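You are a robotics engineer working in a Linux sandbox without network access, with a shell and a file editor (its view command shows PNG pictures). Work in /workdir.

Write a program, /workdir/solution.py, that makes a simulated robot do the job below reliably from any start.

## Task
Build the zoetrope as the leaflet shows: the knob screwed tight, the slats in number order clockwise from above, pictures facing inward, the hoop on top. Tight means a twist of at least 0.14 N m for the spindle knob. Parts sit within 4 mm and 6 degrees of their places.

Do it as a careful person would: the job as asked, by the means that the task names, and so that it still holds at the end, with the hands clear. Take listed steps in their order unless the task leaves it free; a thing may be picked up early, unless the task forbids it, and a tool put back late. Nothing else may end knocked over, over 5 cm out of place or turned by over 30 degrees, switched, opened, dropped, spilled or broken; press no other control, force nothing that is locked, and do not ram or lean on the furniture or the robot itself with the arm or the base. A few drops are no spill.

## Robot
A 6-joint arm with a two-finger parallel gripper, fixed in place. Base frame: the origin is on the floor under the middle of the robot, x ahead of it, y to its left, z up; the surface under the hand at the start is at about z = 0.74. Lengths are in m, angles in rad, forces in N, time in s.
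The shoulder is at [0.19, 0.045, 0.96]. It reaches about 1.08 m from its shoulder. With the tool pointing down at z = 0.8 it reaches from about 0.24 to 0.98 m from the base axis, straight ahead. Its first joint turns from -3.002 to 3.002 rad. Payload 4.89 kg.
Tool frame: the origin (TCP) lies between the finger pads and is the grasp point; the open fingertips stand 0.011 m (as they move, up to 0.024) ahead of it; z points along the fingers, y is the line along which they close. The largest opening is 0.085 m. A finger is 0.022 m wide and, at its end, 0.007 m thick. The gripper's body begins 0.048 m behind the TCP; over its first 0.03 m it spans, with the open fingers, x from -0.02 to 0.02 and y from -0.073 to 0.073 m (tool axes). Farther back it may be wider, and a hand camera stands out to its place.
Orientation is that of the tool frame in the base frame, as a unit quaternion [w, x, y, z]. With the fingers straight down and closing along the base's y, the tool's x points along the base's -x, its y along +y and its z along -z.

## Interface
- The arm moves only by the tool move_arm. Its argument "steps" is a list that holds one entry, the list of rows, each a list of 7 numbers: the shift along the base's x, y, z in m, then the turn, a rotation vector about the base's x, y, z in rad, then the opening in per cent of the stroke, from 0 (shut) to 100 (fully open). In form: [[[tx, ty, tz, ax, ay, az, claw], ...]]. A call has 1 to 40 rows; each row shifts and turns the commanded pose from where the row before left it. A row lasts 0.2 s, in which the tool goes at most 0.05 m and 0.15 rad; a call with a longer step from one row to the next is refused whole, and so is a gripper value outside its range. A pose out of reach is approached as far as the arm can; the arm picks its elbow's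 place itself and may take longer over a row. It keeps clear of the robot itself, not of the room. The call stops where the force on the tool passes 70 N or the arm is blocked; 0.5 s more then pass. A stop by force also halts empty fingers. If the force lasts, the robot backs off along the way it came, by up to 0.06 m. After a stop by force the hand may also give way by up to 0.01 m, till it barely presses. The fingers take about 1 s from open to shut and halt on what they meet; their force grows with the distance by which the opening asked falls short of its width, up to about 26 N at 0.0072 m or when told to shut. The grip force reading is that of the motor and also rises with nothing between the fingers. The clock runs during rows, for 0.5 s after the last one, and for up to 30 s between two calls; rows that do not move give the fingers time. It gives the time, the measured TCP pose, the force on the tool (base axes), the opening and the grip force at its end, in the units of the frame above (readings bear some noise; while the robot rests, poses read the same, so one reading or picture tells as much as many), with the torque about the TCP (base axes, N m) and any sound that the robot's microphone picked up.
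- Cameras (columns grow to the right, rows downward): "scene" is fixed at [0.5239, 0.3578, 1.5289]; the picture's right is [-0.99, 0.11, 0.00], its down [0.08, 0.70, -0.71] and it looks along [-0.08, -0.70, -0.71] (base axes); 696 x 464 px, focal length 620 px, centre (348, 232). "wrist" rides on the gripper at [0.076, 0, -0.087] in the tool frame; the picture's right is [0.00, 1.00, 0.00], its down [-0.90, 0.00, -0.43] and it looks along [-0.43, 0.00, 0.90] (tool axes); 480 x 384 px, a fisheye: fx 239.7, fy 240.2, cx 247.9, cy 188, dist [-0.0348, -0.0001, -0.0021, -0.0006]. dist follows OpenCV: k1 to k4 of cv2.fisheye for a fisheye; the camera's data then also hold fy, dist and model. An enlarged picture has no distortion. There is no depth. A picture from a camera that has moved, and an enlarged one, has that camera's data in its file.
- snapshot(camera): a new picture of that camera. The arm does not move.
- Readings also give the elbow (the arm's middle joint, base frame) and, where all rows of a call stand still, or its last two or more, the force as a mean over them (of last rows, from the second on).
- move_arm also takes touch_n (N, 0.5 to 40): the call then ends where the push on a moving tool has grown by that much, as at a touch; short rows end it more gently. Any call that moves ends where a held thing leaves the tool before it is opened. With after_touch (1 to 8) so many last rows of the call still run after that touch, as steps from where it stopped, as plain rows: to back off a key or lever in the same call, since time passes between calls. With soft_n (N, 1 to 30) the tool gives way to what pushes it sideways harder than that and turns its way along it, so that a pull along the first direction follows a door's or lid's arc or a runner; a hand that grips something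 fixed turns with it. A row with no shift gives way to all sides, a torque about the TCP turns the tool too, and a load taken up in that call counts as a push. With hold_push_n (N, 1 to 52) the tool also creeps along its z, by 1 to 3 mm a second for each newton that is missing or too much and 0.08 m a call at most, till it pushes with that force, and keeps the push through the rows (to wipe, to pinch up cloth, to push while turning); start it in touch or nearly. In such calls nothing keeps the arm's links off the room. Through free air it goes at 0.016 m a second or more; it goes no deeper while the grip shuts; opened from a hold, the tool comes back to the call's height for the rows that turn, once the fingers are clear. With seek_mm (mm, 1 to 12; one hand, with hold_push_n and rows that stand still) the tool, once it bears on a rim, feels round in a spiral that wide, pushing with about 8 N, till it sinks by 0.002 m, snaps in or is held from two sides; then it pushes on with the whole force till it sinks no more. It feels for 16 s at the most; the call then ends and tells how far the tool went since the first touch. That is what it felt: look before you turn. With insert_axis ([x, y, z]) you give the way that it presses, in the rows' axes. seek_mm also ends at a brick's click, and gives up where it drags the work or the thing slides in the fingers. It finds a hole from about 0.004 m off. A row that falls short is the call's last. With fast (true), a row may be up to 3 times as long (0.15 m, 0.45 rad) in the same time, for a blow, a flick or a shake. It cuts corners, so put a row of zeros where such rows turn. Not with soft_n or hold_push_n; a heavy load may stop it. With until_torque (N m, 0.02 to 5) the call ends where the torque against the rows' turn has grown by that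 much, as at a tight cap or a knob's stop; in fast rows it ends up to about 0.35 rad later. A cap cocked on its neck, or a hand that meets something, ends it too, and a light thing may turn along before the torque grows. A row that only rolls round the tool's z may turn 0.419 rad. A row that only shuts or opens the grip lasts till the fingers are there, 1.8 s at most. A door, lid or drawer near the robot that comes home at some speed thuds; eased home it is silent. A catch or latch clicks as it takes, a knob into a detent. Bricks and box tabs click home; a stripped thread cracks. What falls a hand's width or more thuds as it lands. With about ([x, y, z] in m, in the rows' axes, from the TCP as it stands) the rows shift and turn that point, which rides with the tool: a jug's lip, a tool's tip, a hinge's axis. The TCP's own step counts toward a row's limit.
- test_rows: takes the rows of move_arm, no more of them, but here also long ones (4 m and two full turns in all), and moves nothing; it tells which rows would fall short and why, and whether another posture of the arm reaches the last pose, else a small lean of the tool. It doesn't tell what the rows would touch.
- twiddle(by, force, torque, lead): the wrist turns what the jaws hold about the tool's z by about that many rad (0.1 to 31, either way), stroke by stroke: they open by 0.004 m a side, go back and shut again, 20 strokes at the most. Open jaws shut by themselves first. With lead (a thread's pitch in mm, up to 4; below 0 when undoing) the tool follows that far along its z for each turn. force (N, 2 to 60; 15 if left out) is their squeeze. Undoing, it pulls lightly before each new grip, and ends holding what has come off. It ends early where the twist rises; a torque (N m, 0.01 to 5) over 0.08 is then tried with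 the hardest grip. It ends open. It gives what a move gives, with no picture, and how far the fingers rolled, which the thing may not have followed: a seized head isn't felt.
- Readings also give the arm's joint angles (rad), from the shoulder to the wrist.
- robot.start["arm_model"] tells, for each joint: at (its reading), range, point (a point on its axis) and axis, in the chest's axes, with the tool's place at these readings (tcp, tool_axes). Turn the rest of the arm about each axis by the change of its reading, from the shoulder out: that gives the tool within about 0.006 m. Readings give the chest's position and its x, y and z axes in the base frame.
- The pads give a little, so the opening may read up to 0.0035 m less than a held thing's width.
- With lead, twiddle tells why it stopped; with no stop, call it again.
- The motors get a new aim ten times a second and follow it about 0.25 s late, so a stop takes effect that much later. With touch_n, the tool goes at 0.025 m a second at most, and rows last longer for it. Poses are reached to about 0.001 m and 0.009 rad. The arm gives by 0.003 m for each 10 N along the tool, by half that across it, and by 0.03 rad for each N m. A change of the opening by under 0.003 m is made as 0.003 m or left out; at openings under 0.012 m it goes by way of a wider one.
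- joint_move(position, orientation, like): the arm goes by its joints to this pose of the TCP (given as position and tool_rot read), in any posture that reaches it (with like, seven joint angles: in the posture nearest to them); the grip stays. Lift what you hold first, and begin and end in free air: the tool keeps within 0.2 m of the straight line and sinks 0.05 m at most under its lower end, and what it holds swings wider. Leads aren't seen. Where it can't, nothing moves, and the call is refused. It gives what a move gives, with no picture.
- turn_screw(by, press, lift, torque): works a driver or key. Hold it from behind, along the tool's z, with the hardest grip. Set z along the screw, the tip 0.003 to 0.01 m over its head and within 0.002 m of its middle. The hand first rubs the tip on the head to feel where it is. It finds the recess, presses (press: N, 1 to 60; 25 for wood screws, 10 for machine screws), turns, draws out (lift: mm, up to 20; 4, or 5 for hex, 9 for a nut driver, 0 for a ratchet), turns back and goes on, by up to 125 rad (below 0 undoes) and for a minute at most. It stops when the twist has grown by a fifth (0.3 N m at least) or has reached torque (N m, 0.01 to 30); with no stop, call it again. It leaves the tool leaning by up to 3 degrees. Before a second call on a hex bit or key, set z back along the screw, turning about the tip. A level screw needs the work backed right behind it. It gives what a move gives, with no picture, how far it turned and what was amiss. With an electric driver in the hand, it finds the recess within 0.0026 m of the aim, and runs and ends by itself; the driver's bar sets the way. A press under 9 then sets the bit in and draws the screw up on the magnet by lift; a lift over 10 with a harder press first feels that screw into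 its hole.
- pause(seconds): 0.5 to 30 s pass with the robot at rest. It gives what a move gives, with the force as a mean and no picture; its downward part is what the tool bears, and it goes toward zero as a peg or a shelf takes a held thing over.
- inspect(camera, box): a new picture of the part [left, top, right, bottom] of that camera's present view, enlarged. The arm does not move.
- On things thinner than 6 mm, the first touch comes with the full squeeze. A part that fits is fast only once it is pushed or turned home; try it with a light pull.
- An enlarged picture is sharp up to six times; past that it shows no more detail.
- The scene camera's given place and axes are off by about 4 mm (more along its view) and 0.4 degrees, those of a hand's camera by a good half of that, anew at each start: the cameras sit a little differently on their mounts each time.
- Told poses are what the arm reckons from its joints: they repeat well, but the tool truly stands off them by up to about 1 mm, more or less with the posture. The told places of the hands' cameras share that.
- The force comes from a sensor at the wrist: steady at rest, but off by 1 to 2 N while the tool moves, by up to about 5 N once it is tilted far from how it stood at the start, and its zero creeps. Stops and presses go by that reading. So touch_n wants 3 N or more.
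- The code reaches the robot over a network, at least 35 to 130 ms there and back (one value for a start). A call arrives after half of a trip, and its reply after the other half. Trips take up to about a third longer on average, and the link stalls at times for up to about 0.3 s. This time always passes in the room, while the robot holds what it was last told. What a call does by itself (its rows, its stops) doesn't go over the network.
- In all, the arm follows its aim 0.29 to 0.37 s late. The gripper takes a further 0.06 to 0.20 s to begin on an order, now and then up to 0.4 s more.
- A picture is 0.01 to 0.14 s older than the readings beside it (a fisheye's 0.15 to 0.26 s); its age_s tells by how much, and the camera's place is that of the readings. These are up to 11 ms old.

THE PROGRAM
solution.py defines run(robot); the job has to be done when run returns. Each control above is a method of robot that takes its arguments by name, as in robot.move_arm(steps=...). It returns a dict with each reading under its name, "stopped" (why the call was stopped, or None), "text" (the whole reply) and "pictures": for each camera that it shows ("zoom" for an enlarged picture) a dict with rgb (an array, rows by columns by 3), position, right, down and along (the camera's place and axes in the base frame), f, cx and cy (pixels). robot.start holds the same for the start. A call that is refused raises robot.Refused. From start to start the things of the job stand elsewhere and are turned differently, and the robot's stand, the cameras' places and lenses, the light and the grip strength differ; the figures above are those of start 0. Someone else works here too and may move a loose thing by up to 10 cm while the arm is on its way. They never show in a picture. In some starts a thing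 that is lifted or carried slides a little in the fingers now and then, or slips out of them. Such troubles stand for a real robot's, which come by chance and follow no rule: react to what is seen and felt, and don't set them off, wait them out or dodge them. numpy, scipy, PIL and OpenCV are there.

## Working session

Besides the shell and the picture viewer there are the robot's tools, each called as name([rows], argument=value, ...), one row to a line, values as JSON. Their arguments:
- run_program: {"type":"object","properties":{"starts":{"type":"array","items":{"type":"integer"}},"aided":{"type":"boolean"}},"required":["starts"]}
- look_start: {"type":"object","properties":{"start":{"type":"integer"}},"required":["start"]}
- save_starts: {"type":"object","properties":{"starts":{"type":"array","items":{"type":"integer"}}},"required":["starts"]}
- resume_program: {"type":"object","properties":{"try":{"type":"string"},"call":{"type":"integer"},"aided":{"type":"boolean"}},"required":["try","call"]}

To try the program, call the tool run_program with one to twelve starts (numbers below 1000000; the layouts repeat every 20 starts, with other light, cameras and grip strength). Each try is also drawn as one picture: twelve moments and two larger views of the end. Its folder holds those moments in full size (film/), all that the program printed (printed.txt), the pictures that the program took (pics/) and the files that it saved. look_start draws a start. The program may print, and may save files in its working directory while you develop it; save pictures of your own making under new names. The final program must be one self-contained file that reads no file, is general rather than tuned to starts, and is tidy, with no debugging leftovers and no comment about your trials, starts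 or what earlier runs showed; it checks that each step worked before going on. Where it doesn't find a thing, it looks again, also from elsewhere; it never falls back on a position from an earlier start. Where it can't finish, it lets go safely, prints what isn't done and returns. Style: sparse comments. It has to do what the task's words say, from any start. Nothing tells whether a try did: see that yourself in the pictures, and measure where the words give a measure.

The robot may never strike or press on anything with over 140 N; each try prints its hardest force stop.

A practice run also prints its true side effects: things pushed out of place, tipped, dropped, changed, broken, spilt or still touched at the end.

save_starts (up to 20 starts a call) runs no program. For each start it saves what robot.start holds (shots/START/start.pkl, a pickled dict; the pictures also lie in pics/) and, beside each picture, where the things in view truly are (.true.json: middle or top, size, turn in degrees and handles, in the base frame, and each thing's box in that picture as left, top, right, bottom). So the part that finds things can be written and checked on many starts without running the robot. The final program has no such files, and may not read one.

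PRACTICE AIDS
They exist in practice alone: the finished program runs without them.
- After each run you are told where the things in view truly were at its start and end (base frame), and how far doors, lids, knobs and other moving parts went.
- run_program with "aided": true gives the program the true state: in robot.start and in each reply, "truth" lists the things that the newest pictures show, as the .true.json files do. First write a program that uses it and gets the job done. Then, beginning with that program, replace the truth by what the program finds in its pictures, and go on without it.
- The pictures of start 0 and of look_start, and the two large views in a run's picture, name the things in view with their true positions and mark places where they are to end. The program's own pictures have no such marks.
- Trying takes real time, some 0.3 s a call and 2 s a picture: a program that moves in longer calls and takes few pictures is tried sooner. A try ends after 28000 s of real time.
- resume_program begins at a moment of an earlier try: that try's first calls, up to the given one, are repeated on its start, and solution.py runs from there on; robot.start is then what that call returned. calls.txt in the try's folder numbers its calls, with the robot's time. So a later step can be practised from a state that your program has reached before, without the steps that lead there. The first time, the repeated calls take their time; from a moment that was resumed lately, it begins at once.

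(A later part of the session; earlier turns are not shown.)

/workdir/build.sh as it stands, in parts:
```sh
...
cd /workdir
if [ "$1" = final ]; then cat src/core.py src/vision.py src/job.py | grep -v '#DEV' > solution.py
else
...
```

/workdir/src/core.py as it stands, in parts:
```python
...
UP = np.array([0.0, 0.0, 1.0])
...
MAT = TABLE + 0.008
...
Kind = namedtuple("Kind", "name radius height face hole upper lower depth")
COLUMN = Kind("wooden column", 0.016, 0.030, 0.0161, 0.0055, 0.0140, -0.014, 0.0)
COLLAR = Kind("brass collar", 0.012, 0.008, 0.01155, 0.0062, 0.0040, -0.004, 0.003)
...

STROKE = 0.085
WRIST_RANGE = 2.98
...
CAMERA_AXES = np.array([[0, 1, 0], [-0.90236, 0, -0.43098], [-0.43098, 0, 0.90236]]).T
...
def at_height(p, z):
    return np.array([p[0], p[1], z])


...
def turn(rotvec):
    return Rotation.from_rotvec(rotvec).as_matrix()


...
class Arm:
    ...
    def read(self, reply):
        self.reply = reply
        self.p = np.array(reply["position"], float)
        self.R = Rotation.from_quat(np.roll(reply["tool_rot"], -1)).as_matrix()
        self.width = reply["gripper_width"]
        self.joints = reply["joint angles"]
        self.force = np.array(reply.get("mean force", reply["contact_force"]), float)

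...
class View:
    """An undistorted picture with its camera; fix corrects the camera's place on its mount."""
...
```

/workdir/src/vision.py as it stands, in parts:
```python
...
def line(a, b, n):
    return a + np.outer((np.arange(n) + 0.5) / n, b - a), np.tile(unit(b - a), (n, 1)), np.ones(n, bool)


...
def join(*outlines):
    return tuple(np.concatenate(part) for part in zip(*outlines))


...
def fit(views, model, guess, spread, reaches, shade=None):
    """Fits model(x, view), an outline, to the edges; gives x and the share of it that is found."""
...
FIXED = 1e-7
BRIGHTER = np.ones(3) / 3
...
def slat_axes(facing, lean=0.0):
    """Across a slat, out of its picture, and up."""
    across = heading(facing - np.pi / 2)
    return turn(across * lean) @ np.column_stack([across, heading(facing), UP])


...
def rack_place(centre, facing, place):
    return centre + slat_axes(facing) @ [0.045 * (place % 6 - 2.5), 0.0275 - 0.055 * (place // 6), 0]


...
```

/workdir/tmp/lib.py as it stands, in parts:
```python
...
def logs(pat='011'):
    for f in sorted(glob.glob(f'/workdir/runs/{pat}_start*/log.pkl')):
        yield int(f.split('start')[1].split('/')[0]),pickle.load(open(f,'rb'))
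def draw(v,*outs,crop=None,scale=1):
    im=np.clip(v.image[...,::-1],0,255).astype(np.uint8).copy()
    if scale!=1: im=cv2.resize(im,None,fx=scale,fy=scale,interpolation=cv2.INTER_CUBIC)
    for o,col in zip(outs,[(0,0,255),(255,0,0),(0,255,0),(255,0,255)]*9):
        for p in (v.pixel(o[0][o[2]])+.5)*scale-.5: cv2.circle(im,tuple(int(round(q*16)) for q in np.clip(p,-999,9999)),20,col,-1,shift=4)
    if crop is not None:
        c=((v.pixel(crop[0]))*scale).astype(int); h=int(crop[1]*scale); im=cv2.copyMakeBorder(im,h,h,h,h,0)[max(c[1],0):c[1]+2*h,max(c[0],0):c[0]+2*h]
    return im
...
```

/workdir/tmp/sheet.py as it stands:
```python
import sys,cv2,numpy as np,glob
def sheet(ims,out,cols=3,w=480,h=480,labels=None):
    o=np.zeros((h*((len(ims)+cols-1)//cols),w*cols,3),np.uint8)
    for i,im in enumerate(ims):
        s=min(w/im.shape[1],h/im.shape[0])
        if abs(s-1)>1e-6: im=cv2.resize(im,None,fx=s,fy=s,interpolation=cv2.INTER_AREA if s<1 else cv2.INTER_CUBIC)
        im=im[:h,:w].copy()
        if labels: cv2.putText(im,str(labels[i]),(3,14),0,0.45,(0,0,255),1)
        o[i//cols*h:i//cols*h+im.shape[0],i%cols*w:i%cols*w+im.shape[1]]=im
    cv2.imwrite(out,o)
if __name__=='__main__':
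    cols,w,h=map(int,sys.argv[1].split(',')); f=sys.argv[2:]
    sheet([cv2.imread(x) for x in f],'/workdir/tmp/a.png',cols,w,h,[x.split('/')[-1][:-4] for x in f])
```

```bash
cd /workdir && sed -n 330,700p src/job.py; cat tmp/lib.py; ls runs tmp
```

```text
        foot, axis = self.in_room(grip)
        centre = foot + kind.height / 2 * axis
        view = self.look(around(centre, 0.035), around(at_height(self.base, SPINDLE_TIP), 0.01))
        centre = centre + search([view], lambda _: ring_outline(kind, centre, axis, view.p), 0.005, 0.0005)[1]
        centre, seen_axis, share = fit_ring([view], kind, centre, axis, [0.001, 0.001, 0.00002, 0.01, 0.01])
        note('in hand', np.round((self.in_hand(centre - kind.height / 2 * seen_axis, axis)[0] - grip[0]) * 1e3, 1), np.round(seen_axis @ self.arm.R - grip[1], 3), round(share, 2))  #DEV
        if share > 0.35:
            grip = self.in_hand(centre - kind.height / 2 * seen_axis, seen_axis)
        self.thread(grip, yaw, seat, 0.003 if kind is KNOB else 0.006)
        self.spots.pop()

    def check_ring(self, kind, seat):
        centre = at_height(self.base, seat + kind.height / 2)
        for side in (0, 1.5, -1.5):
            self.move((at_height(self.base, SPINDLE_TIP + 0.045), down(bearing_of(self.base) + side)), rest=2)
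            view = self.look(around(centre, 0.035))
            seen, _, share = fit_ring([view], kind, centre, UP, [0.0004, 0.0004, 0.003, 0.01, 0.01], (10, 6, 3, 2, 2))
            note('seat', np.round((seen - centre) * 1e3, 1), round(share, 2))  #DEV
            if share > 0.3 and abs(seen[2] - centre[2]) < 0.003:
                return
        note('SEAT CHECK FAILED')  #DEV

    def stack_ring(self, kind, seat):
        self.fetch_ring(kind, seat)
        self.release(SPINDLE_TIP + 0.045 - self.arm.p[2])
        self.check_ring(kind, seat)

    def stack_drum(self):
        centre, axis, _ = self.sight_drum()
        R = turn(swing(UP, axis)) @ down(bearing_of(centre))
        gripped = self.take(centre + (0.0015 + fingertip(2 * HUB_RADIUS)) * axis, R, 2 * HUB_RADIUS + 0.012, 2 * HUB_RADIUS, CLOSE_UP)
        foot, axis = self.in_hand(centre - DRUM_THICK * axis, axis, gripped)
        grip, seat = (foot * [1, 0, 1], axis), DRUM_FACE - DRUM_THICK
        yaw = self.carry_over(grip, SPINDLE_TIP + 0.02, seat)
        foot, axis = self.in_room(grip)
        view = self.look(around(foot + DRUM_THICK * axis, 0.09))
        centre, axis, _, share = find_drum(view, foot + DRUM_THICK * axis, 0.006, axis, lambda yaw: self.unhidden(drum_outline(foot + DRUM_THICK * axis, yaw)[0], view))
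        note('in hand', np.round((self.in_hand(centre - DRUM_THICK * axis, axis)[0] - grip[0]) * 1e3, 1), np.round(axis @ self.arm.R - grip[1], 3), round(share, 2))  #DEV
        if share > 0.5:
            grip = self.in_hand(centre - DRUM_THICK * axis, axis)
        self.thread(grip, yaw, seat, 0.005)
        self.release(0.1)
        self.drum = at_height(self.base, DRUM_FACE)
        centre, axis, self.yaw, share = find_drum(self.look(around(self.drum, 0.1)), self.drum, 0.002)
        note('drum on', np.round((centre - self.drum) * 1e3, 1), np.round(axis, 3), round(share, 2))  #DEV
        if share < 0.5 or np.linalg.norm(centre - self.drum) > 0.003:
            raise Trouble("the drum floor is not on its seat")

    def fingers(self):
        """A box round the fingers."""
        return self.arm.p - 0.025 * self.arm.R[:, 2], self.arm.R, np.array([0.013, self.arm.width / 2 + 0.025, 0.05])

    def unhidden(self, points, view):
        return ~hidden(points, view.p, [self.fingers()])

    def set_knob(self):
        self.fetch_ring(KNOB, KNOB_START)
        self.release(0.004)

    def tighten_knob(self):
        arm, tips = self.arm, KNOB.height / 2 - KNOB.depth + fingertip(2 * KNOB.radius)
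        R = down(bearing_of(self.base))
        self.move((at_height(self.base, arm.p[2]), R), (at_height(self.base, KNOB_START + tips), R), step=0.02)
        for _ in range(6):
            arm.read(self.robot.twiddle(by=25, force=15, torque=TWIST, lead=1.25))
            arm.aim, arm.claw = (arm.p, arm.R), 100 * arm.width / STROKE
            note('twiddle', arm.reply['fingers rolled'], arm.reply['stopped'], np.round(arm.p - at_height(self.base, tips), 4), arm.width)  #DEV
            if "torque asked for" in (arm.reply["stopped"] or ""):
                break
        else:
            raise Trouble("the knob does not come tight")
        arm.grip(2 * KNOB.radius + 0.012)
        self.move((at_height(arm.p, SPINDLE_TIP + 0.045), arm.R), step=0.02)
        self.check_ring(KNOB, KNOB_TIGHT)

    # The slats

    def face_rack(self, centre, facing, radius):
        """A picture of the slats from their picture side."""
        for back in (0.09, 0.14, 0.2):
            poses = self.route(at_height(centre + back * heading(facing), 1.03), down(facing + np.pi, -2.5 * (back - 0.09)), 0.98)
            if poses:
                self.move(*poses, step=0.08, rest=2, opening=0.02)
                return self.look(around(at_height(centre, 0.793), radius))
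        raise Trouble("the arm cannot face the rack")

    def read_rack(self):
        """Finds the rack and reads which number stands in which place."""
        near = self.rack[0] if self.rack else self.hoop + 0.1 * unit(self.hoop * [1, 1, 0])
        for tile in [near] + self.tiles(near):
            tile = at_height(tile, 0.79)
            score, centre, facing = rough_rack(Plan(self.overlook(tile, 0.36), self.grounds, tile, 0.4))
            note('rough rack', round(score, 2), centre, round(facing, 2))  #DEV
            if score < 0.25:
                continue
            view, places = self.face_rack(centre, facing, 0.17), list(self.places.values()) if self.rack else list(range(12))
            centre, facing, slats = fit_rack(view, *search_rack(view, centre, facing, places), places)
            scores = np.array([number_scores(view, *slats[place][:2])[self.filled:] for place in places])
            rows, columns = linear_sum_assignment(-scores)
            note('rack', centre, round(facing, 3), np.round([s[2] for s in slats.values()], 1), columns + 1, np.round(scores[rows, columns].min(), 2))  #DEV
            if np.median([slat[2] for slat in slats.values()]) > 0.6 and scores[rows, columns].mean() > 0.45:
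                self.rack, self.places = (centre, facing), {self.filled + c: places[r] for r, c in zip(rows, columns)}
                outside = np.abs((self.tall - centre) @ slat_axes(facing))[:, :2] > [0.25, 0.13]
                self.tall = self.tall[outside.any(1)]
                return
        raise Trouble("the rack is not to be seen")

    def sight_slat(self):
        """The foot and the axes of the next slat, checked by its number."""
        for again in (False, True):
            if again or not self.rack:
                self.read_rack()
            view = self.face_rack(*self.rack, 0.17)
            *rack, slats = fit_rack(view, *self.rack, list(self.places.values()))
            foot, axes, share = slats[self.places[self.filled]]
            scores = number_scores(view, foot, axes)[self.filled:]
            note('slat', self.filled + 1, np.round(foot, 4), round(axes[:, 2] @ heading(rack[1]), 3), round(share, 2), round(scores[0], 2), np.round(scores[1:].max(initial=0), 2), np.round((rack[0] - self.rack[0])[:2] * 1e3, 1))  #DEV
            if share > 0.55 and scores[0] > max(0.35, scores.max() - 0.1):
                self.rack = tuple(rack)
                return foot, slat_axes(rack[1])
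        raise Trouble("it is not to be seen in the rack")

    @staticmethod
    def slat_pose(grip, foot, axes):
        """The pose that holds a slat so; grip is its foot and axes in the tool frame."""
        R = axes @ grip[1].T
        return foot - R @ grip[0], R

    def take_slat(self):
        foot, axes = self.sight_slat()
        slot, upright = slot_place(self.drum, self.yaw, self.filled)
        for lean, flip in [(lean, flip) for lean in (0, 0.2, -0.2, 0.35, -0.35, 0.5, -0.5) for flip in (0, np.pi)]:
            R = down(bearing_of(axes[:, 0]) + flip, lean)
            p = foot + (SLAT[2] - 0.012) * UP - 0.012 * R[:, 2]
            grip = (foot - p) @ R, R.T @ axes
            target, turned = self.slat_pose(grip, slot, upright)
            if abs(self.arm.wrist(target, turned)) < WRIST_RANGE - 0.12 and self.arm.reaches((p + 0.1 * UP, R), (p, R)):
                break
        else:
            raise Trouble("it is out of reach")
        self.move((p + 0.1 * UP, R), step=0.08)
        p1, R1 = self.take(p, R, 0.02, SLAT[1], 0)
        self.move((p + 0.1 * UP, R), step=0.03)
        note('lean', lean, round(flip))  #DEV
        return (foot - p1) @ R1 * [1, 0, 1] + [0, grip[0][1], 0], grip[1]

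    def set_slat(self):
        arm, grip = self.arm, self.take_slat()
        for _ in range(3):
            slot, upright = slot_place(self.drum, self.yaw, self.filled)
            p, R = self.slat_pose(grip, at_height(slot - 0.008 * upright[:, 1], SLAT_TOP + 0.015), upright)
            self.move((at_height(arm.p + 0.25 * (p - arm.p), p[2]), arm.aim[1]), (p, R), rest=2)
            self.check_held()
            foot, axes = arm.p + arm.R @ grip[0], arm.R @ grip[1]
            view = self.look(around(self.drum, 0.085), around(foot, 0.02), foot + SLAT[2] * axes[:, 2])
            foot, axes, share = fit_held_slat(view, foot, axes)
            if share > 0.5:
                grip = (foot - arm.p) @ arm.R, arm.R.T @ axes
            hub = self.drum + 0.018 * UP, np.eye(3), np.array([0.017, 0.017, 0.02])
            centre, yaw, found = sight_slots(view, self.drum, self.yaw, self.filled, [slat_box(foot, axes), hub, self.fingers()])
            note('slots', np.round((centre - self.drum) * 1e3, 2), round(wrap(yaw - self.yaw), 3), round(found, 2))  #DEV
            steady = abs(wrap(yaw - self.yaw)) < 0.15
            self.yaw = yaw if found > 0.5 else self.yaw
            if found > 0.5 and steady:
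                break
        else:
            raise Trouble("its slot is not clear")
        slot, upright = slot_place(centre, self.yaw, self.filled)
        self.insert(grip, slot, upright)
        self.release(0.05)
        del self.places[self.filled]
        self.filled += 1
        proud, share = fit_standing_slat(self.look(around(slot + SLAT[2] * UP, 0.03)), slot, upright)

    def insert(self, grip, slot, upright):
        """Lines the slat's foot up just over its slot and lowers it in, trying beside where it lands on the face."""
        arm, over = self.arm, slot + (SLOT_DEEP + 0.004) * UP
        p, R = self.slat_pose(grip, over, upright)
        self.move((at_height(p, arm.p[2]), R))
        arm.feel(p, R, 5)
        for across, inward in 0.001 * np.array([(0, 0), (0, 0.7), (0, -0.7), (0, 0), (0, 1.4), (0, -1.4), (1.5, 0), (-1.5, 0), (1.5, 0.7),
                                                (-1.5, -0.7), (1.5, -0.7), (-1.5, 0.7), (3, 0), (-3, 0)]):
            aim = over + upright @ [across, inward, 0]
            for _ in range(4):
                error = aim - arm.p - arm.R @ grip[0]
                if np.all(np.abs(error @ upright) < [0.0008, 0.0003, 0.002]):
                    break
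                self.move((arm.aim[0] + error, R), step=0.005)
            was = (arm.p + arm.R @ grip[0] - over) @ upright  #DEV
            arm.feel(arm.aim[0] + (slot[2] + 0.001 - (arm.p + arm.R @ grip[0])[2]) * UP, R, 4, 0.002)
            short = (arm.p + arm.R @ grip[0] - slot)[2]
            note('insert', np.round(was * 1e3, 2), np.round((arm.p + arm.R @ grip[0] - slot) @ upright * 1e3, 2), np.round(arm.force, 1))  #DEV
            self.check_held()
            if short < 0.004:
                return
            self.move((arm.aim[0] + (over[2] - slot[2] - short) * UP, R), step=0.005)
        raise Trouble("it does not go into its slot")

    # The hoop

    def sight_hoop(self):
        for tile in [None, self.hoop] + self.tiles(self.hoop):
            if tile is not None:
                hoops = self.find_large(self.overlook(tile, 0.26), tile, 0.3)[2]
                if not hoops:
                    continue
                self.hoop = hoops[0]
            view, top = self.overlook(self.hoop, 0.12, 0.97), at_height(self.hoop, MAT + HOOP_HEIGHT)
            top += search([view], lambda _: join(circle(top, HOOP_OUTER), circle(top, HOOP_INNER)), 0.03, 0.002)[1]
            top, axis, share = fit_circle(view, top, UP, HOOP_OUTER, [0.005, 0.005, 0.004, 0.02, 0.02], (8, 4, 2, 2))
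            note('hoop', top, np.round(axis, 3), round(share, 2))  #DEV
            if share > 0.6:
                self.hoop = top
                return top, axis
        raise Trouble("the hoop is not to be seen")

    def set_hoop(self):
        arm, (top, axis) = self.arm, self.sight_hoop()
        wall, seat = HOOP_OUTER - HOOP_INNER, SLAT_TOP + HOOP_LID
        for angle in sorted(np.arange(12) * np.pi / 6, key=lambda a: -apart(top + 0.08 * heading(a), self.rack[0])):
            R = turn(swing(UP, axis)) @ min((down(angle + s * np.pi / 2) for s in (1, -1)), key=lambda R: abs(arm.wrist(top, R)))
            p = top + turn(swing(UP, axis)) @ ((HOOP_OUTER - wall / 2) * heading(angle) + (fingertip(wall) + 0.0015 - HOOP_HEIGHT) * UP)
            poses = self.route(p, R, OVER_SPINDLE)
            if poses:
                break
        else:
            raise Trouble("the hoop is out of reach")
        grip = self.in_hand(top, axis, self.take(p, R, wall + 0.018, wall))
        yaw = self.carry_over(grip, seat + 0.035, seat)
        top, axis = self.in_room(grip)
        view = self.look(around(top, 0.095))
        top, axis, share = fit_circle(view, top, axis, HOOP_OUTER, [0.004, 0.004, 0.004, 0.05, 0.05], (20, 10, 5, 3, 2))
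        note('in hand', np.round((self.in_hand(top, axis)[0] - grip[0]) * 1e3, 1), np.round(axis @ self.arm.R - grip[1], 3), round(share, 2))  #DEV
        if share > 0.35:
            grip = self.in_hand(top, axis)
        self.move(self.over_spindle(grip, yaw, seat + 0.016))
        self.lower(*self.over_spindle(grip, yaw, seat), 1.5 * ROUND_ABOUT, 0.002, 4)
        self.release(0.04)
        due = at_height(self.base, seat)
        top, axis, share = fit_circle(self.overlook(due, 0.11, seat + 0.18), due, UP, HOOP_OUTER, [0.004, 0.004, 0.004, 0.05, 0.05], (12, 6, 3, 2))
        note('hoop on', np.round((top - due) * 1e3, 1), np.round(axis, 3), round(share, 2))  #DEV


KNOB_START, KNOB_TIGHT = 0.8505, 0.8425


def run(robot):
    job = Job(robot)
    steps = [("finding the parts", job.get_bearings),
             ("the column", lambda: job.stack_ring(COLUMN, 0.7575)),
             ("the lower collar", lambda: job.stack_ring(COLLAR, 0.7875)),
             ("the bearing", lambda: job.stack_ring(BEARING, 0.7955)),
             ("the drum floor", job.stack_drum),
             ("the upper collar", lambda: job.stack_ring(COLLAR, 0.834)),
             ("the knob", job.set_knob),
             ("tightening the knob", job.tighten_knob),
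             *[(f"slat {n}", job.set_slat) for n in range(1, 13)],
             ("the hoop", job.set_hoop)]
    steps = dev_steps(job, steps)  #DEV
    for i, (name, step) in enumerate(steps):
        for _ in range(4):
            try:
                note('==', name, round(job.arm.reply['clock']))  #DEV
                step()
                break
            except (Trouble, robot.Refused) as trouble:
                print(f"Trouble with {name}: {trouble}")
                job.let_go()
        else:
            print("Not done:", ", ".join(name for name, _ in steps[i:]))
            return
    print("The zoetrope is built.")
import sys,pickle,glob,time,json
sys.path.insert(0,'/workdir/tmp')
from sheet import sheet
import os
note=print
for f in ('core','vision','job'):
    if os.path.exists(f'/workdir/src/{f}.py'): exec(compile(open(f'/workdir/src/{f}.py').read(),f'/workdir/src/{f}.py','exec'))
np.set_printoptions(suppress=True,linewidth=170,precision=4)
def logs(pat='011'):
    for f in sorted(glob.glob(f'/workdir/runs/{pat}_start*/log.pkl')):
        yield int(f.split('start')[1].split('/')[0]),pickle.load(open(f,'rb'))
def draw(v,*outs,crop=None,scale=1):
    im=np.clip(v.image[...,::-1],0,255).astype(np.uint8).copy()
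    if scale!=1: im=cv2.resize(im,None,fx=scale,fy=scale,interpolation=cv2.INTER_CUBIC)
    for o,col in zip(outs,[(0,0,255),(255,0,0),(0,255,0),(255,0,255)]*9):
        for p in (v.pixel(o[0][o[2]])+.5)*scale-.5: cv2.circle(im,tuple(int(round(q*16)) for q in np.clip(p,-999,9999)),20,col,-1,shift=4)
    if crop is not None:
        c=((v.pixel(crop[0]))*scale).astype(int); h=int(crop[1]*scale); im=cv2.copyMakeBorder(im,h,h,h,h,0)[max(c[1],0):c[1]+2*h,max(c[0],0):c[0]+2*h]
    return im
import PIL.Image
def pics(run):
    return sorted(glob.glob(f'/workdir/runs/{run}/pics/*.png'))
def pic(run,n):
    f=[f for f in pics(run) if not os.path.basename(f).startswith('000')][n-1]; j=json.load(open(f[:-4]+'.json')); j['rgb']=np.array(PIL.Image.open(f).convert('RGB')); return j
def state(run,i): return pickle.load(open(f'/workdir/runs/{run}/state{i}.pkl','rb'))
import re
def shot(run,n):
    """picture n as the program saw it, with tcp p and R"""
    j=pic(run,n); txt=open(f'/workdir/runs/{run}/notes.txt').read(); m=re.search(rf' p{n}\] pic (\[.*?\])',txt)
    if m: j['p']=np.array(eval(m.group(1))); j['R']=camera_axes(j)@CAMERA_AXES.T; j['position']=j['p']+j['R']@CAMERA_AT
    return j
runs:
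002_start1
003_start8
004_start8
005_start8
006_start8
007_start8
008_start8
009_start8
010_start15
010_start16
010_start4
010_start7
011_start22
011_start24
011_start25
011_start26
011_start29
011_start30
011_start31
011_start33
011_start34
011_start37
011_start38
011_start39
012_start25
012_start38
013_start0
014_start0
015_start0
016_start1

tmp:
a.png
b.png
big.pkl
big.py
cal.py
fix.pkl
geo.py
lib.py
m0.png
m1.png
m2.png
m3.png
mont.py
sheet.py
t1.py
t10.py
t2.py
t3.py
t4.py
t5.py
t6.py
t7.py
t8.py
t9.py
u1.py
u10.py
u2.py
u3.py
u4.py
u5.py
u6.py
u7.py
u8.py
u9.py
```

View /workdir/start0/pics/000_scene.png

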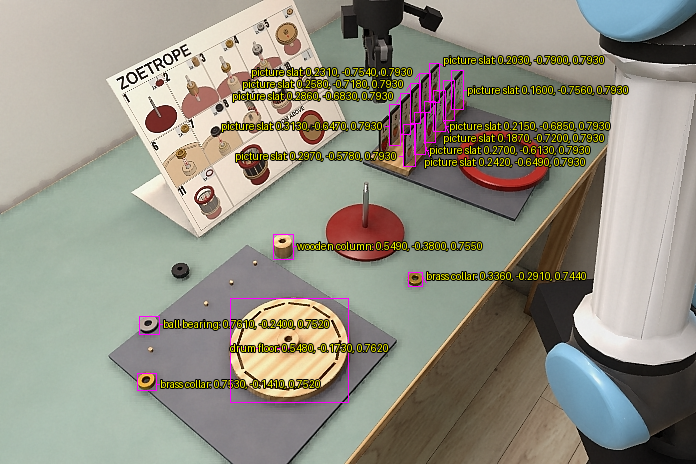

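```bash
cd /workdir && cat tmp/sheet.py; cat tmp/u9.py tmp/u10.py; ls runs/016_start1 runs/015_start0; nproc; free -g; grep -v '] pic' runs/016_start1/notes.txt | cut -c1-220 | head -60
```

```text
import sys,cv2,numpy as np,glob
def sheet(ims,out,cols=3,w=480,h=480,labels=None):
    o=np.zeros((h*((len(ims)+cols-1)//cols),w*cols,3),np.uint8)
    for i,im in enumerate(ims):
        s=min(w/im.shape[1],h/im.shape[0])
        if abs(s-1)>1e-6: im=cv2.resize(im,None,fx=s,fy=s,interpolation=cv2.INTER_AREA if s<1 else cv2.INTER_CUBIC)
        im=im[:h,:w].copy()
        if labels: cv2.putText(im,str(labels[i]),(3,14),0,0.45,(0,0,255),1)
        o[i//cols*h:i//cols*h+im.shape[0],i%cols*w:i%cols*w+im.shape[1]]=im
    cv2.imwrite(out,o)
if __name__=='__main__':
    cols,w,h=map(int,sys.argv[1].split(',')); f=sys.argv[2:]
    sheet([cv2.imread(x) for x in f],'/workdir/tmp/a.png',cols,w,h,[x.split('/')[-1][:-4] for x in f])
from lib import *
r='016_start1'; S=state(r,1); fix=S['fix']; D=np.array([0.6102,-0.115,0.777]); ims=[]
for n in (4,5,6,7,8):
    v=View(shot(r,n),fix)
    x,s=fit([v],lambda x,_:circle(at_height(x,0.777),x[2]),[*D[:2],0.0057],[.002,.002,.0005],(4,3,2,2),BRIGHTER); print(n,(x[:2]-D[:2])*1e3,x[2]*1e3,s,v.centre,v.f)
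    if n>5: ims.append(draw(v,circle(D,0.0057),circle(D,0.016),crop=(D,60),scale=4))
for n in(10,11,12,13,14,15,49,50,51): v=View(shot(r,n),fix); print(n,v.centre,v.f,v.told[1].T@shot(r,n)['R'][:,2])
sheet(ims,'tmp/a.png',3,480,480)
from lib import *
r='016_start1'; S=state(r,1); fix=S['fix'].copy()
def ringfree(V,kind,c):
    def model(x,v): return ring_outline(kind._replace(face=x[3],hole=x[4],lower=x[5]),x[:3],UP,v.p)
    return fit(V,model,[*c,kind.face,kind.hole,kind.lower],[.003]*3+[.0005]*3,(4,3,2,2,2))
for dz in(0,0.0025):
  f=fix.copy(); f[:3]+=CAMERA_AXES.T@[0,0,dz]
  for kind,z,ns in((COLLAR,.752,(10,14,17,24,28,33)),(BEARING,.7525,(21,35,44)),(KNOB,.7485,(12,19,26)),(COLUMN,.755,(49,))):
    o=[]
    for n in ns:
        V=[View(shot(r,k),f) for k in(n,n+1)]; c,a,s=find_ring(V,kind,at_height(shot(r,n)['p'],z)); x,s=ringfree(V,kind,c); o.append([x[2]-z,*x[3:],s/1e3])
    print(dz,kind.name,np.mean(o,0)*1e3,np.std(o,0)[0]*1e3)
  D=np.array([0.6102,-0.115,0.766-dz]); print([round(find_drum(View(shot(r,n),f),D,0.004)[0][2],4) for n in(4,5,6,7,8)])
  v=View(shot(r,9),f); print(fit_circle(v,np.array([.4024,-.4104,.748-dz]),UP,0.07,[.005,.005,.008,FIXED,FIXED],(6,3,2,2)))
  V=[View(shot(r,k),f) for k in(9,52)]
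  for v in V:
    t=np.array([.4024,-.4104,.861-dz]); t+=search([v],lambda _:circle(t,0.003,n=24),0.003,0.00025)[1]
    print('tip',fit([v],lambda x,_:circle(x[:3],x[3],n=24),[*t,0.003],[.002,.002,FIXED,.0005],(3,2,2)))
runs/015_start0:
calls.txt
film
film.png
notes.txt
pics
printed.txt
solution.py
state0.pkl
state1.pkl
state2.pkl
state3.pkl
state4.pkl

runs/016_start1:
calls.txt
film
film.png
notes.txt
pics
printed.txt
solution.py
state0.pkl
state1.pkl
2
               total        used        free      shared  buff/cache   available
Mem:               3           0           3           0           0           3
Swap:              0           0           0
[c0 p0] == finding the parts 0
[c7 p3] spots [([0.718, -0.331], [22, 11, 4, 0]), ([0.548, -0.305], [20, 7, 0, 21]), ([0.688, -0.291], [23, 9, 1, 29])] 65
[c7 p3] spots [([0.723, -0.328], [19, 9, 2, 0]), ([0.549, -0.304], [17, 6, 1, 25]), ([0.691, -0.29], [27, 9, 1, 35]), ([0.755, -0.176], [6, 2, 25, 46])] 85
[c10 p4] drum [array([ 0.6113, -0.1166,  0.7625]), array([ 0.0006, -0.0015,  1.    ]), np.float64(0.20937980460853364)] 1.0
[c21 p9] tip - rim [0.25 0.  ]
[c21 p9] fix [ 0.0018  0.0002 -0.0043 -0.0008 -0.0024  0.0008] [ 0.4024 -0.4104  0.7482] [ 0.6102 -0.115   0.7665] 1.0
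[c21 p9] == the column 17
[c26 p11] examine [0.22 0.97 0.33 0.38] [ 0.7533 -0.1737  0.7551] [ 0.01 -0.01  1.  ]
[c31 p13] examine [0.24 0.27 0.42 0.7 ] [ 0.7217 -0.3282  0.7494] [ 0.02 -0.01  1.  ]
[c36 p15] examine [0.25 0.95 0.27 0.42] [ 0.5477 -0.3029  0.7547] [ 0. -0.  1.]
[c39 p16] spots [([0.723, -0.328], [18, 8, 1, 2]), ([0.547, -0.304], [21, 1, 100, 121]), ([0.689, -0.29], [28, 9, 1, 37]), ([0.755, -0.174], [13, 5, 2, 24])] 111
[c44 p18] examine [0.23 0.96 0.29 0.39] [ 0.5479 -0.3032  0.7548] [ 0. -0.  1.]
[c49 p20] examine [0.26 0.25 0.44 0.65] [ 0.7218 -0.3284  0.7495] [ 0.03 -0.    1.  ]
[c54 p22] examine [0.23 0.39 0.89 0.4 ] [ 0.6885 -0.2897  0.7553] [-0.01  0.    1.  ]
[c57 p23] spots [([0.721, -0.329], [19, 9, 3, 0]), ([0.547, -0.305], [18, 7, 1, 26]), ([0.689, -0.291], [26, 9, 1, 32]), ([0.755, -0.175], [6, 2, 24, 44])] 120
[c62 p25] examine [0.24 0.96 0.34 0.42] [ 0.7537 -0.1739  0.7547] [ 0.   -0.01  1.  ]
[c67 p27] examine [0.28 0.26 0.42 0.68] [ 0.7218 -0.3282  0.7494] [ 0.03 -0.01  1.  ]
[c72 p29] examine [0.24 0.97 0.29 0.37] [ 0.5478 -0.3029  0.7546] [ 0.01 -0.    1.  ]
[c78 p30] spots [([0.548, -0.303], [99, 0, 99, 99, 99]), ([0.721, -0.33], [20, 7, 0, 5]), ([0.687, -0.29], [28, 9, 1, 38]), ([0.753, -0.174], [17, 7, 1, 29])] 149
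[c83 p32] examine [0.29 0.28 0.42 0.68] [ 0.7218 -0.3283  0.7497] [ 0.02 -0.    1.  ]
[c88 p34] examine [0.23 0.96 0.31 0.39] [ 0.7536 -0.1737  0.7549] [-0. -0.  1.]
[c93 p36] examine [0.23 0.4  0.91 0.38] [ 0.6885 -0.2896  0.7555] [-0.01  0.    1.  ]
[c99 p37] spots [([0.548, -0.303], [99, 0, 99, 99, 99]), ([0.722, -0.328], [99, 99, 99, 0, 99]), ([0.754, -0.174], [99, 0, 99, 99, 99]), ([0.688, -0.29], [99, 99, 0, 99, 99])] 414
[c102 p38] spots [([0.548, -0.303], [99, 0, 99, 99, 99]), ([0.722, -0.328], [99, 99, 99, 0, 99]), ([0.754, -0.174], [99, 0, 99, 99, 99]), ([0.688, -0.29], [99, 99, 0, 99, 99])] 655
[c105 p39] spots [([0.754, -0.174], [99, 0, 99, 99, 99]), ([0.719, -0.329], [22, 11, 4, 0]), ([0.549, -0.303], [17, 6, 1, 25]), ([0.691, -0.289], [24, 9, 2, 35])] 681
[c110 p41] examine [0.27 0.27 0.4  0.68] [ 0.7218 -0.3285  0.7497] [ 0.01 -0.01  1.  ]
[c115 p43] examine [0.24 0.96 0.27 0.41] [ 0.5479 -0.303   0.7546] [ 0. -0.  1.]
[c120 p45] examine [0.23 0.37 0.89 0.4 ] [ 0.6884 -0.2896  0.7552] [ 0. -0.  1.]
[c126 p46] spots [([0.754, -0.174], [99, 0, 99, 99, 99]), ([0.722, -0.329], [99, 99, 99, 0, 99]), ([0.548, -0.303], [99, 0, 99, 99, 99]), ([0.688, -0.29], [99, 99, 0, 99, 99])] 936
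[c129 p47] spots [([0.754, -0.174], [99, 0, 99, 99, 99]), ([0.722, -0.329], [99, 99, 99, 0, 99]), ([0.548, -0.303], [99, 0, 99, 99, 99]), ([0.688, -0.29], [99, 99, 0, 99, 99])] 1206
[c132 p48] spots [([0.754, -0.174], [99, 0, 99, 99, 99]), ([0.722, -0.329], [99, 99, 99, 0, 99]), ([0.548, -0.303], [99, 0, 99, 99, 99]), ([0.688, -0.29], [99, 99, 0, 99, 99]), ([0.349, -0.244], [1, 11, 28, 40])] 1363
[c137 p50] examine [0.83 0.26 0.42 0.37] [ 0.3482 -0.2433  0.7573] [ 0.   -0.01  1.  ]
[c138 p50] grasp 0.07 yaw 2.79 lean 0.0 crowd 0.0
[c142 p50] grip 0.032 [ 0.4 -0.3 -0.6] [ 0.1 -0.3  0.3]
[c147 p51] in hand [-1.7  0.2 -0. ] [-0.004 -0.     0.   ] 0.74
[c149 p51] feel [0, 0] True [ 0.7 -0.5 -0.7] [ 0.2 -0.3 -0.1]
[c152 p51] feel [1.1, 0] True [ 1.6 -0.7 -0.3] [-0.1  0.  -0.2]
[c155 p51] feel [0, -1.1] True [ 0.8 -1.6 -0.3] [-0.1  0.  -0.4]
[c158 p51] feel [-2.5, 0] False [-1.7 -0.8 57.4] [1.1 0.5 0.6]
[c159 p51] seek [  1.1  -1.  -22.4] [1.39 0.06 2.29] 11.0 None {'clock': 194.9, 'mean force': [1.39, 0.06, 2.29], 'wrist_torque': [-0.09, 0.03, 0.01], 'gripper_width': 0.032, 'finger_force': 42.7, "joints allow a turn ab
[c162 p51] feel [1.5, 2.5] False [ 0.9  2.1 57.7] [ 0.3 -1.3  0.1]
[c163 p51] seek [  1.1  -0.9 -21.5] [ 0.06 -0.92  2.06] 10.6 None {'clock': 210.3, 'mean force': [0.06, -0.92, 2.06], 'wrist_torque': [-0.05, 0.0, 0.0], 'gripper_width': 0.032, 'finger_force': 42.9, "joints allow a turn 
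[c166 p51] feel [0, 0] False [ 0.2  0.  38.7] [-0.3 -0.4 -0.5]
[c167 p51] STOPPED move_arm stopped in row 5: it sank and bears again, or is held from two sides; the commanded pose is now the measured one
[c167 p51] seek [ -0.8   0.  -27.2] [ 0.3  -0.82  3.45] 13.9 stopped in row 5: it sank and bears again, or is held from two sides; the commanded pose is now the measured one {'clock': 229.8, 'mean force': [0.3, -0.82, 3.
[c172 p52] seat [-1.4  1.7  1. ] 0.61
```

```bash
cd /workdir && grep -l 'fit_rack' tmp/*.py; cat tmp/t8.py | head -40; python3 - <<'E'
import pickle
f=pickle.load(open('tmp/fix.pkl','rb')); print(type(f), {k:v for k,v in list(f.items())[:2]})
d=pickle.load(open('runs/011_start22/log.pkl','rb')); print(d.keys()); print([(p.get('tag')) if isinstance(p,dict) else p[0] for p in d['pics']]); print(d['truth'][:2] if isinstance(d['truth'],list) else d['truth'])
E
```

```text
tmp/t8.py
tmp/t9.py
from lib import *
FIX=pickle.load(open('/workdir/tmp/fix.pkl','rb'))
ims=[];A=[]
for s,L in logs():
    if s not in FIX: continue
    P={t:[c for c in L['pics'] if c['tag']==t] for t in('survey','rackfar','rack')}
    S=[View(c,FIX[s]) for c in P['survey']]; G=ground_tones(S[0],at_height(L['B'],TABLE),S[1],at_height(L['D'],MAT))
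    v=View(P['rackfar'][0],FIX[s]); t0=time.time()
    sc,c,f=rough_rack(Plan(v,G,at_height(P['rackfar'][0]['at'],0.79),0.36))
    sl=np.array([t['centre'] for t in L['truth'] if 'slat' in t['name']]); yaw=np.radians([t['yaw'] for t in L['truth'] if 'slat' in t['name']][0])
    q=sl@turn(yaw*UP); C=turn(yaw*UP)@((q.max(0)+q.min(0))/2); F=yaw-np.pi/2
    v=View(P['rack'][0],FIX[s]); t1=time.time()
    c2,f2=search_rack(v,c,f,range(12)); c2,f2,fits=fit_rack(v,c2,f2,range(12))
    M=np.array([number_scores(v,*fits[i][:2]) for i in range(12)]); num=linear_sum_assignment(-M)[1]
    own=M[np.arange(12),num]; M2=M.copy(); M2[np.arange(12),num]=-1
    mid={num[i]:fits[i][0]+0.045*fits[i][1][:,2] for i in range(12)}
    err=np.array([(mid[k]-sl[k])@slat_axes(F) for k in range(len(sl))])*1e3
    print(s,((c2-C)@slat_axes(F))[:2]*1e3,round(wrap(f2-F),3),min(f[2] for f in fits.values()).__round__(2),num+1,own.min().round(2),(own-M2.max(1)).min().round(2),np.abs(err).max(0)[:2].round(1),round(time.time()-t1,2))
    x, z = np.meshgrid(np.arange(0.0135, -0.0136, -0.0005), np.arange(0.079, 0.056, -0.0005))
    A.append(np.hstack([v.sample(v.pixel(fits[i][0] + np.stack([x, np.full_like(x, 0.002), z], -1) @ fits[i][1].T)).mean(-1) for i in np.argsort(num)]))
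A=A[:3]+[np.mean(A,0),np.hstack([np.pad(150-130*numeral(n),((7,A[0].shape[0]-38),(4,5)),constant_values=150) for n in range(1,13)])]
cv2.imwrite('/workdir/tmp/a.png',cv2.resize(np.vstack(A)*1.5,None,fx=2.5,fy=2.5).clip(0,255).astype(np.uint8))
<class 'dict'> {22: array([ 0.00036947,  0.00135747, -0.00263722,  0.00433849,  0.00392681,
       -0.00328815]), 24: array([-0.00038969, -0.00017192, -0.0038484 ,  0.00081092, -0.00248898,
       -0.00058287])}
dict_keys(['pics', 'truth', 'B', 'H', 'D', 'K', 'u'])
['survey', 'survey', 'drum', 'drum', 'drum', 'part', 'part', 'part', 'part', 'part', 'part', 'base', 'rackfar', 'rack']
[{'name': 'wooden column', 'centre': [0.69, -0.049, 0.755], 'size': [0.032, 0.032, 0.03], 'yaw': -160.0, 'tilt': 0, 'foot_top_z': [0.74, 0.77]}, {'name': 'brass collar', 'centre': [0.643, -0.266, 0.752], 'size': [0.024, 0.024, 0.008], 'yaw': 128.0, 'tilt': 0, 'foot_top_z': [0.748, 0.756]}]
```

```bash
cd /workdir && python3 - <<'E'
import re
s=open('src/core.py').read()
a=s.index('COLUMN = Kind'); b=s.index('STROKE =')
s=s[:a]+'''COLUMN = Kind("wooden column", 0.016, 0.030, 0.0160, 0.0055, 0.0144, -0.0131, 0.0)
COLLAR = Kind("brass collar", 0.012, 0.008, 0.01143, 0.0061, 0.0040, -0.0036, 0.003)
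BEARING = Kind("ball bearing", 0.014, 0.009, 0.01344, 0.0061, 0.0045, -0.0024, 0.0035)
KNOB = Kind("knob", 0.014, 0.015, 0.0133, 0.0043, 0.0075, -0.0033, 0.002)
BASE_RADIUS, BASE_RIM, SPINDLE_TIP = 0.070, 0.7457, 0.8587
DRUM_RADIUS, DRUM_THICK, HUB_RADIUS, DRUM_FACE = 0.087, 0.016, 0.016, 0.8205
SLOT_CIRCLE, SLOT_LONG, SLOT_WIDE, SLOT_DEEP = 0.074, 0.0346, 0.0043, 0.010
SLAT = np.array([0.034, 0.004, 0.090])
SLAT_TOP = DRUM_FACE - SLOT_DEEP + SLAT[2]
HOOP_OUTER, HOOP_INNER, HOOP_HEIGHT, HOOP_LID = 0.0872, 0.066, 0.014, 0.004

'''+s[b:]
open('src/core.py','w').write(s)
E
cat > tmp/v1.py <<'E'
from lib import *
FIX=pickle.load(open('/workdir/tmp/fix.pkl','rb'))
ims=[];A=[];out=[]
for s,L in logs():
    if s not in FIX: continue
    fx=FIX[s].copy(); fx[:3]+=CAMERA_AXES.T@[0,0,0.0025]
    P={t:[c for c in L['pics'] if c['tag']==t] for t in('survey','rackfar','rack')}
    sl=np.array([t['centre'] for t in L['truth'] if 'slat' in t['name']]); yaw=np.radians([t['yaw'] for t in L['truth'] if 'slat' in t['name']][0])
    q=sl@turn(yaw*UP); C=at_height(turn(yaw*UP)@((q.max(0)+q.min(0))/2),MAT); F=yaw-np.pi/2
    v=View(P['rack'][0],fx)
    def face(foot,axes,h):
        a,b,c,d,e,f=foot+np.array([[-h[3],.002,h[0]],[-h[3],.002,h[1]],[h[3],.002,h[1]],[h[3],.002,h[0]],[-.015,.0023,h[2]],[.015,.0023,h[2]]])@axes.T
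        return join(line(a,b,6),line(b,c,6),line(c,d,6),line(e,f,4))
    def model(x,_): return join(*[face(rack_place(at_height(x,MAT),x[2],i),slat_axes(x[2],x[7+i]),x[3:7]) for i in range(12)])
    x,sh=fit([v],model,[*C[:2],F,.03,.080,.010,.016]+[0]*12,[.002,.002,.01,FIXED,.002,.002,.001]+[.02]*12,(6,4,3,2,2),-BRIGHTER)
    print(s,((at_height(x,MAT)-C)@slat_axes(F))[:2]*1e3,x[3:7]*1e3,round(sh,2),np.round(x[7:],3))
    if len(ims)<2: ims.append(draw(v,model(x,0),scale=2))
sheet(ims,'tmp/a.png',2,960,960)
E
python3 tmp/v1.py
```

```text
22 [-1.1834  0.3021] [30.     82.9433  9.6101 15.7834] 1.0 [0.027 0.027 0.027 0.027 0.026 0.026 0.03  0.029 0.028 0.028 0.027 0.027]
24 [0.3925 0.2214] [30.     82.8107  9.8455 15.8174] 1.0 [0.029 0.028 0.028 0.027 0.027 0.027 0.029 0.029 0.028 0.028 0.027 0.027]
26 [-0.4792 -0.7446] [30.     82.3816  8.7804 15.7672] 1.0 [0.027 0.026 0.026 0.025 0.024 0.023 0.029 0.029 0.027 0.026 0.025 0.024]
29 [0.5536 0.621 ] [30.     82.0181  8.9869 15.8025] 1.0 [0.03  0.03  0.029 0.028 0.029 0.028 0.031 0.03  0.03  0.029 0.028 0.029]
30 [0.8477 0.7449] [30.     82.2551  9.281  15.8301] 1.0 [0.029 0.029 0.028 0.028 0.028 0.027 0.029 0.03  0.028 0.027 0.028 0.028]
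31 [-1.4819 -0.3134] [30.     82.2248  9.1117 15.8324] 1.0 [0.03  0.03  0.03  0.029 0.029 0.029 0.031 0.031 0.031 0.03  0.031 0.031]
33 [0.5305 1.1041] [30.     82.2735  8.9357 15.7944] 1.0 [0.028 0.027 0.028 0.027 0.027 0.027 0.029 0.029 0.028 0.028 0.028 0.028]
34 [0.3685 0.1687] [30.     82.3698  9.046  15.7538] 1.0 [0.027 0.028 0.026 0.026 0.026 0.025 0.03  0.029 0.028 0.027 0.026 0.027]
37 [1.4264 1.2532] [30.     82.9089 10.0086 15.8705] 1.0 [0.026 0.026 0.027 0.027 0.028 0.028 0.027 0.028 0.027 0.028 0.028 0.029]
39 [-0.7852  0.6873] [30.     82.397   9.1891 15.7477] 1.0 [0.027 0.027 0.027 0.026 0.027 0.026 0.028 0.028 0.028 0.027 0.028 0.029]
```

View /workdir/tmp/a.png

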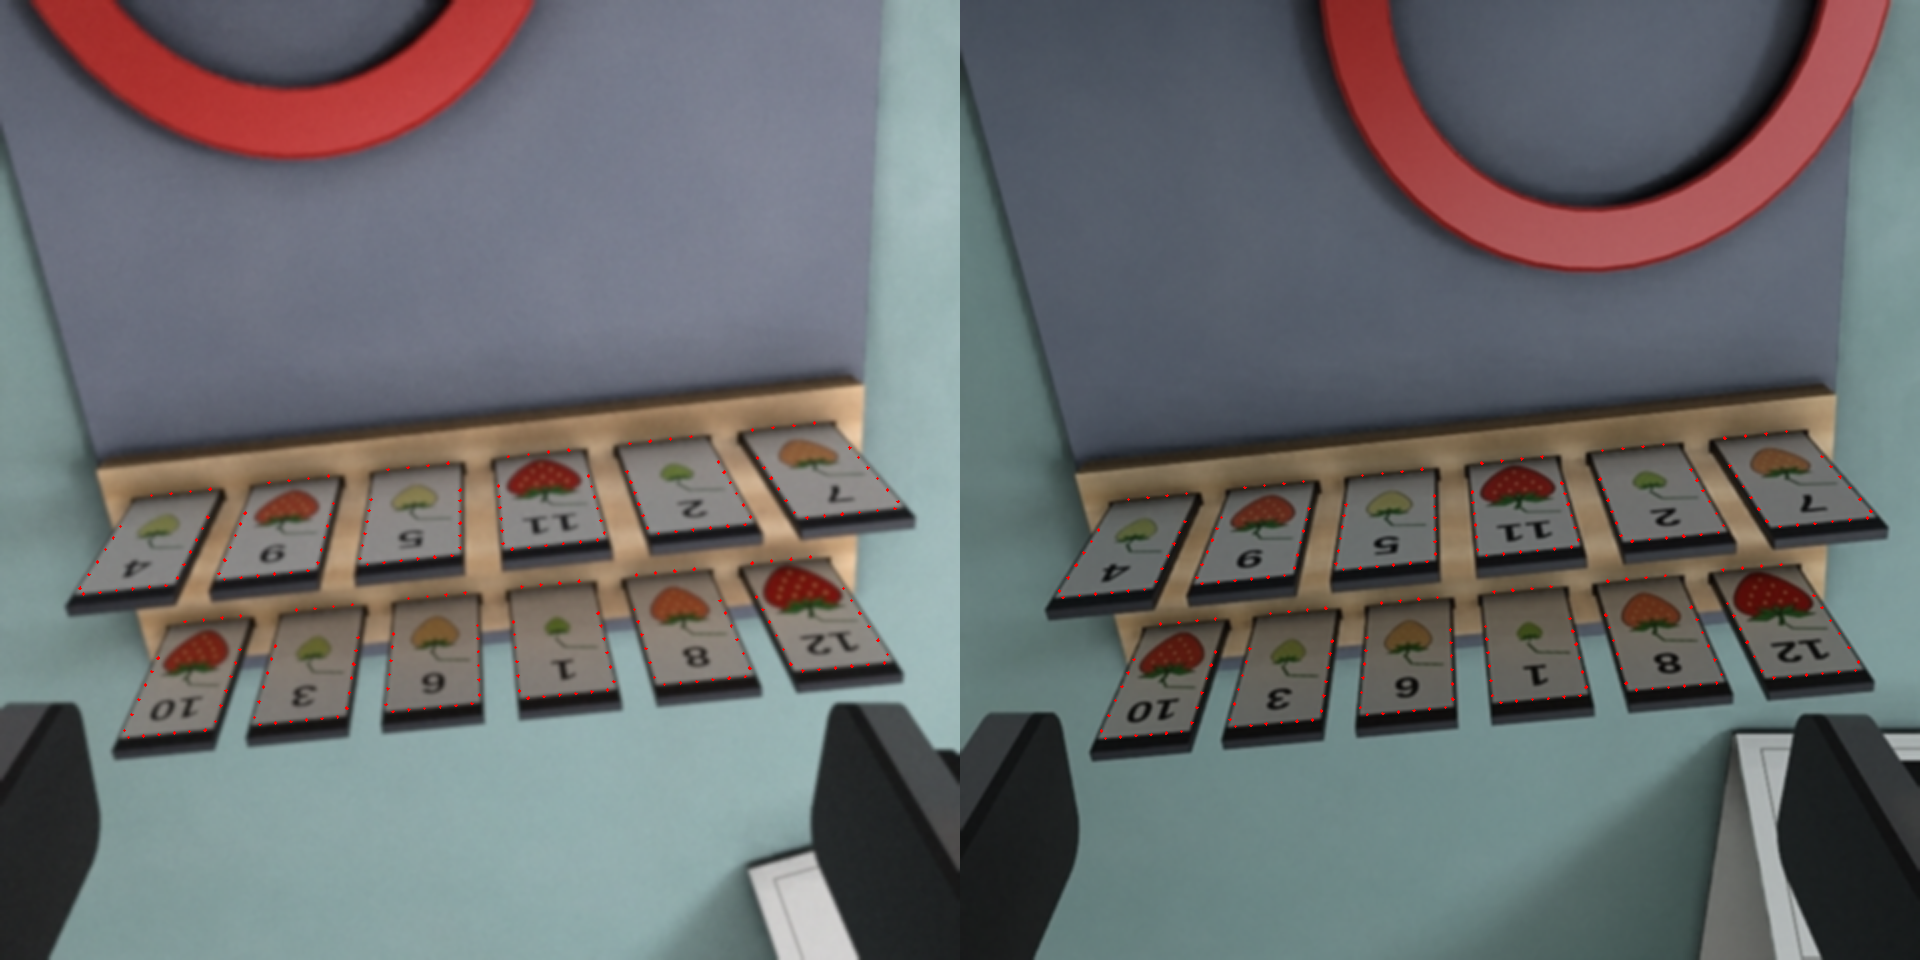

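```bash
cd /workdir && python3 - <<'E'
import pickle,numpy as np
f=pickle.load(open('tmp/fix.pkl','rb')); print(np.round(np.mean(list(f.values()),0)*1e3,2),np.round(np.std(list(f.values()),0)*1e3,2))
d=pickle.load(open('runs/011_start22/log.pkl','rb'))
print([t for t in d['truth'] if 'slat' in t['name']][:2]); print([t for t in d['truth'] if 'drum' in t['name']])
E
sed -i 's/\[0,0,0.0025\]/[0,0,float(sys.argv[1])]/' tmp/v1.py; python3 tmp/v1.py 0 | cut -c1-130
```

```text
[ 0.2   1.25 -2.19  1.51  0.85 -0.85] [1.8  0.95 3.06 2.58 3.57 4.74]
[{'name': 'picture slat', 'centre': [0.24, -0.726, 0.793], 'size': [0.034, 0.004, 0.09], 'yaw': -137.0, 'tilt': 2, 'foot_top_z': [0.748, 0.838]}, {'name': 'picture slat', 'centre': [0.236, -0.656, 0.793], 'size': [0.034, 0.004, 0.09], 'yaw': -137.0, 'tilt': 2, 'foot_top_z': [0.748, 0.838]}]
[{'name': 'drum floor', 'centre': [0.513, -0.209, 0.762], 'size': [0.174, 0.174, 0.029], 'yaw': -135.0, 'tilt': 0, 'foot_top_z': [0.748, 0.777]}]
22 [-1.1747  0.3453] [30.     85.4136 12.049  15.7654] 1.0 [0.028 0.027 0.027 0.026 0.025 0.025 0.03  0.029 0.028 0.028 0.026 0.02
24 [0.383  0.2487] [30.     85.3223 12.256  15.8322] 1.0 [0.028 0.028 0.027 0.027 0.026 0.026 0.029 0.028 0.028 0.027 0.026 0.026]
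26 [-0.4744 -0.5957] [30.     84.8996 11.3962 15.7685] 1.0 [0.028 0.027 0.026 0.026 0.025 0.024 0.03  0.029 0.028 0.027 0.026 0.02
29 [0.5544 0.6742] [30.     84.5002 11.4239 15.7964] 1.0 [0.029 0.03  0.029 0.029 0.028 0.028 0.031 0.03  0.03  0.029 0.029 0.029]
30 [0.8303 0.8545] [30.     84.7366 11.8141 15.8334] 1.0 [0.029 0.029 0.029 0.029 0.028 0.028 0.03  0.031 0.029 0.028 0.029 0.029]
31 [-1.4692 -0.3148] [30.     84.6979 11.443  15.8215] 1.0 [0.029 0.029 0.029 0.028 0.028 0.028 0.031 0.03  0.03  0.03  0.029 0.03
33 [0.5453 1.1593] [30.     84.7794 11.386  15.7823] 1.0 [0.028 0.027 0.027 0.027 0.027 0.027 0.029 0.028 0.028 0.028 0.027 0.027]
34 [0.3462 0.2708] [30.     84.8386 11.5719 15.7649] 1.0 [0.028 0.027 0.027 0.027 0.027 0.026 0.03  0.03  0.029 0.028 0.027 0.027]
37 [1.4247 1.2725] [30.     85.433  12.3985 15.8654] 1.0 [0.025 0.025 0.026 0.026 0.027 0.027 0.026 0.026 0.027 0.027 0.027 0.028]
39 [-0.7958  0.7224] [30.     84.8359 11.6134 15.7584] 1.0 [0.026 0.026 0.027 0.026 0.027 0.026 0.027 0.028 0.028 0.027 0.028 0.02
```

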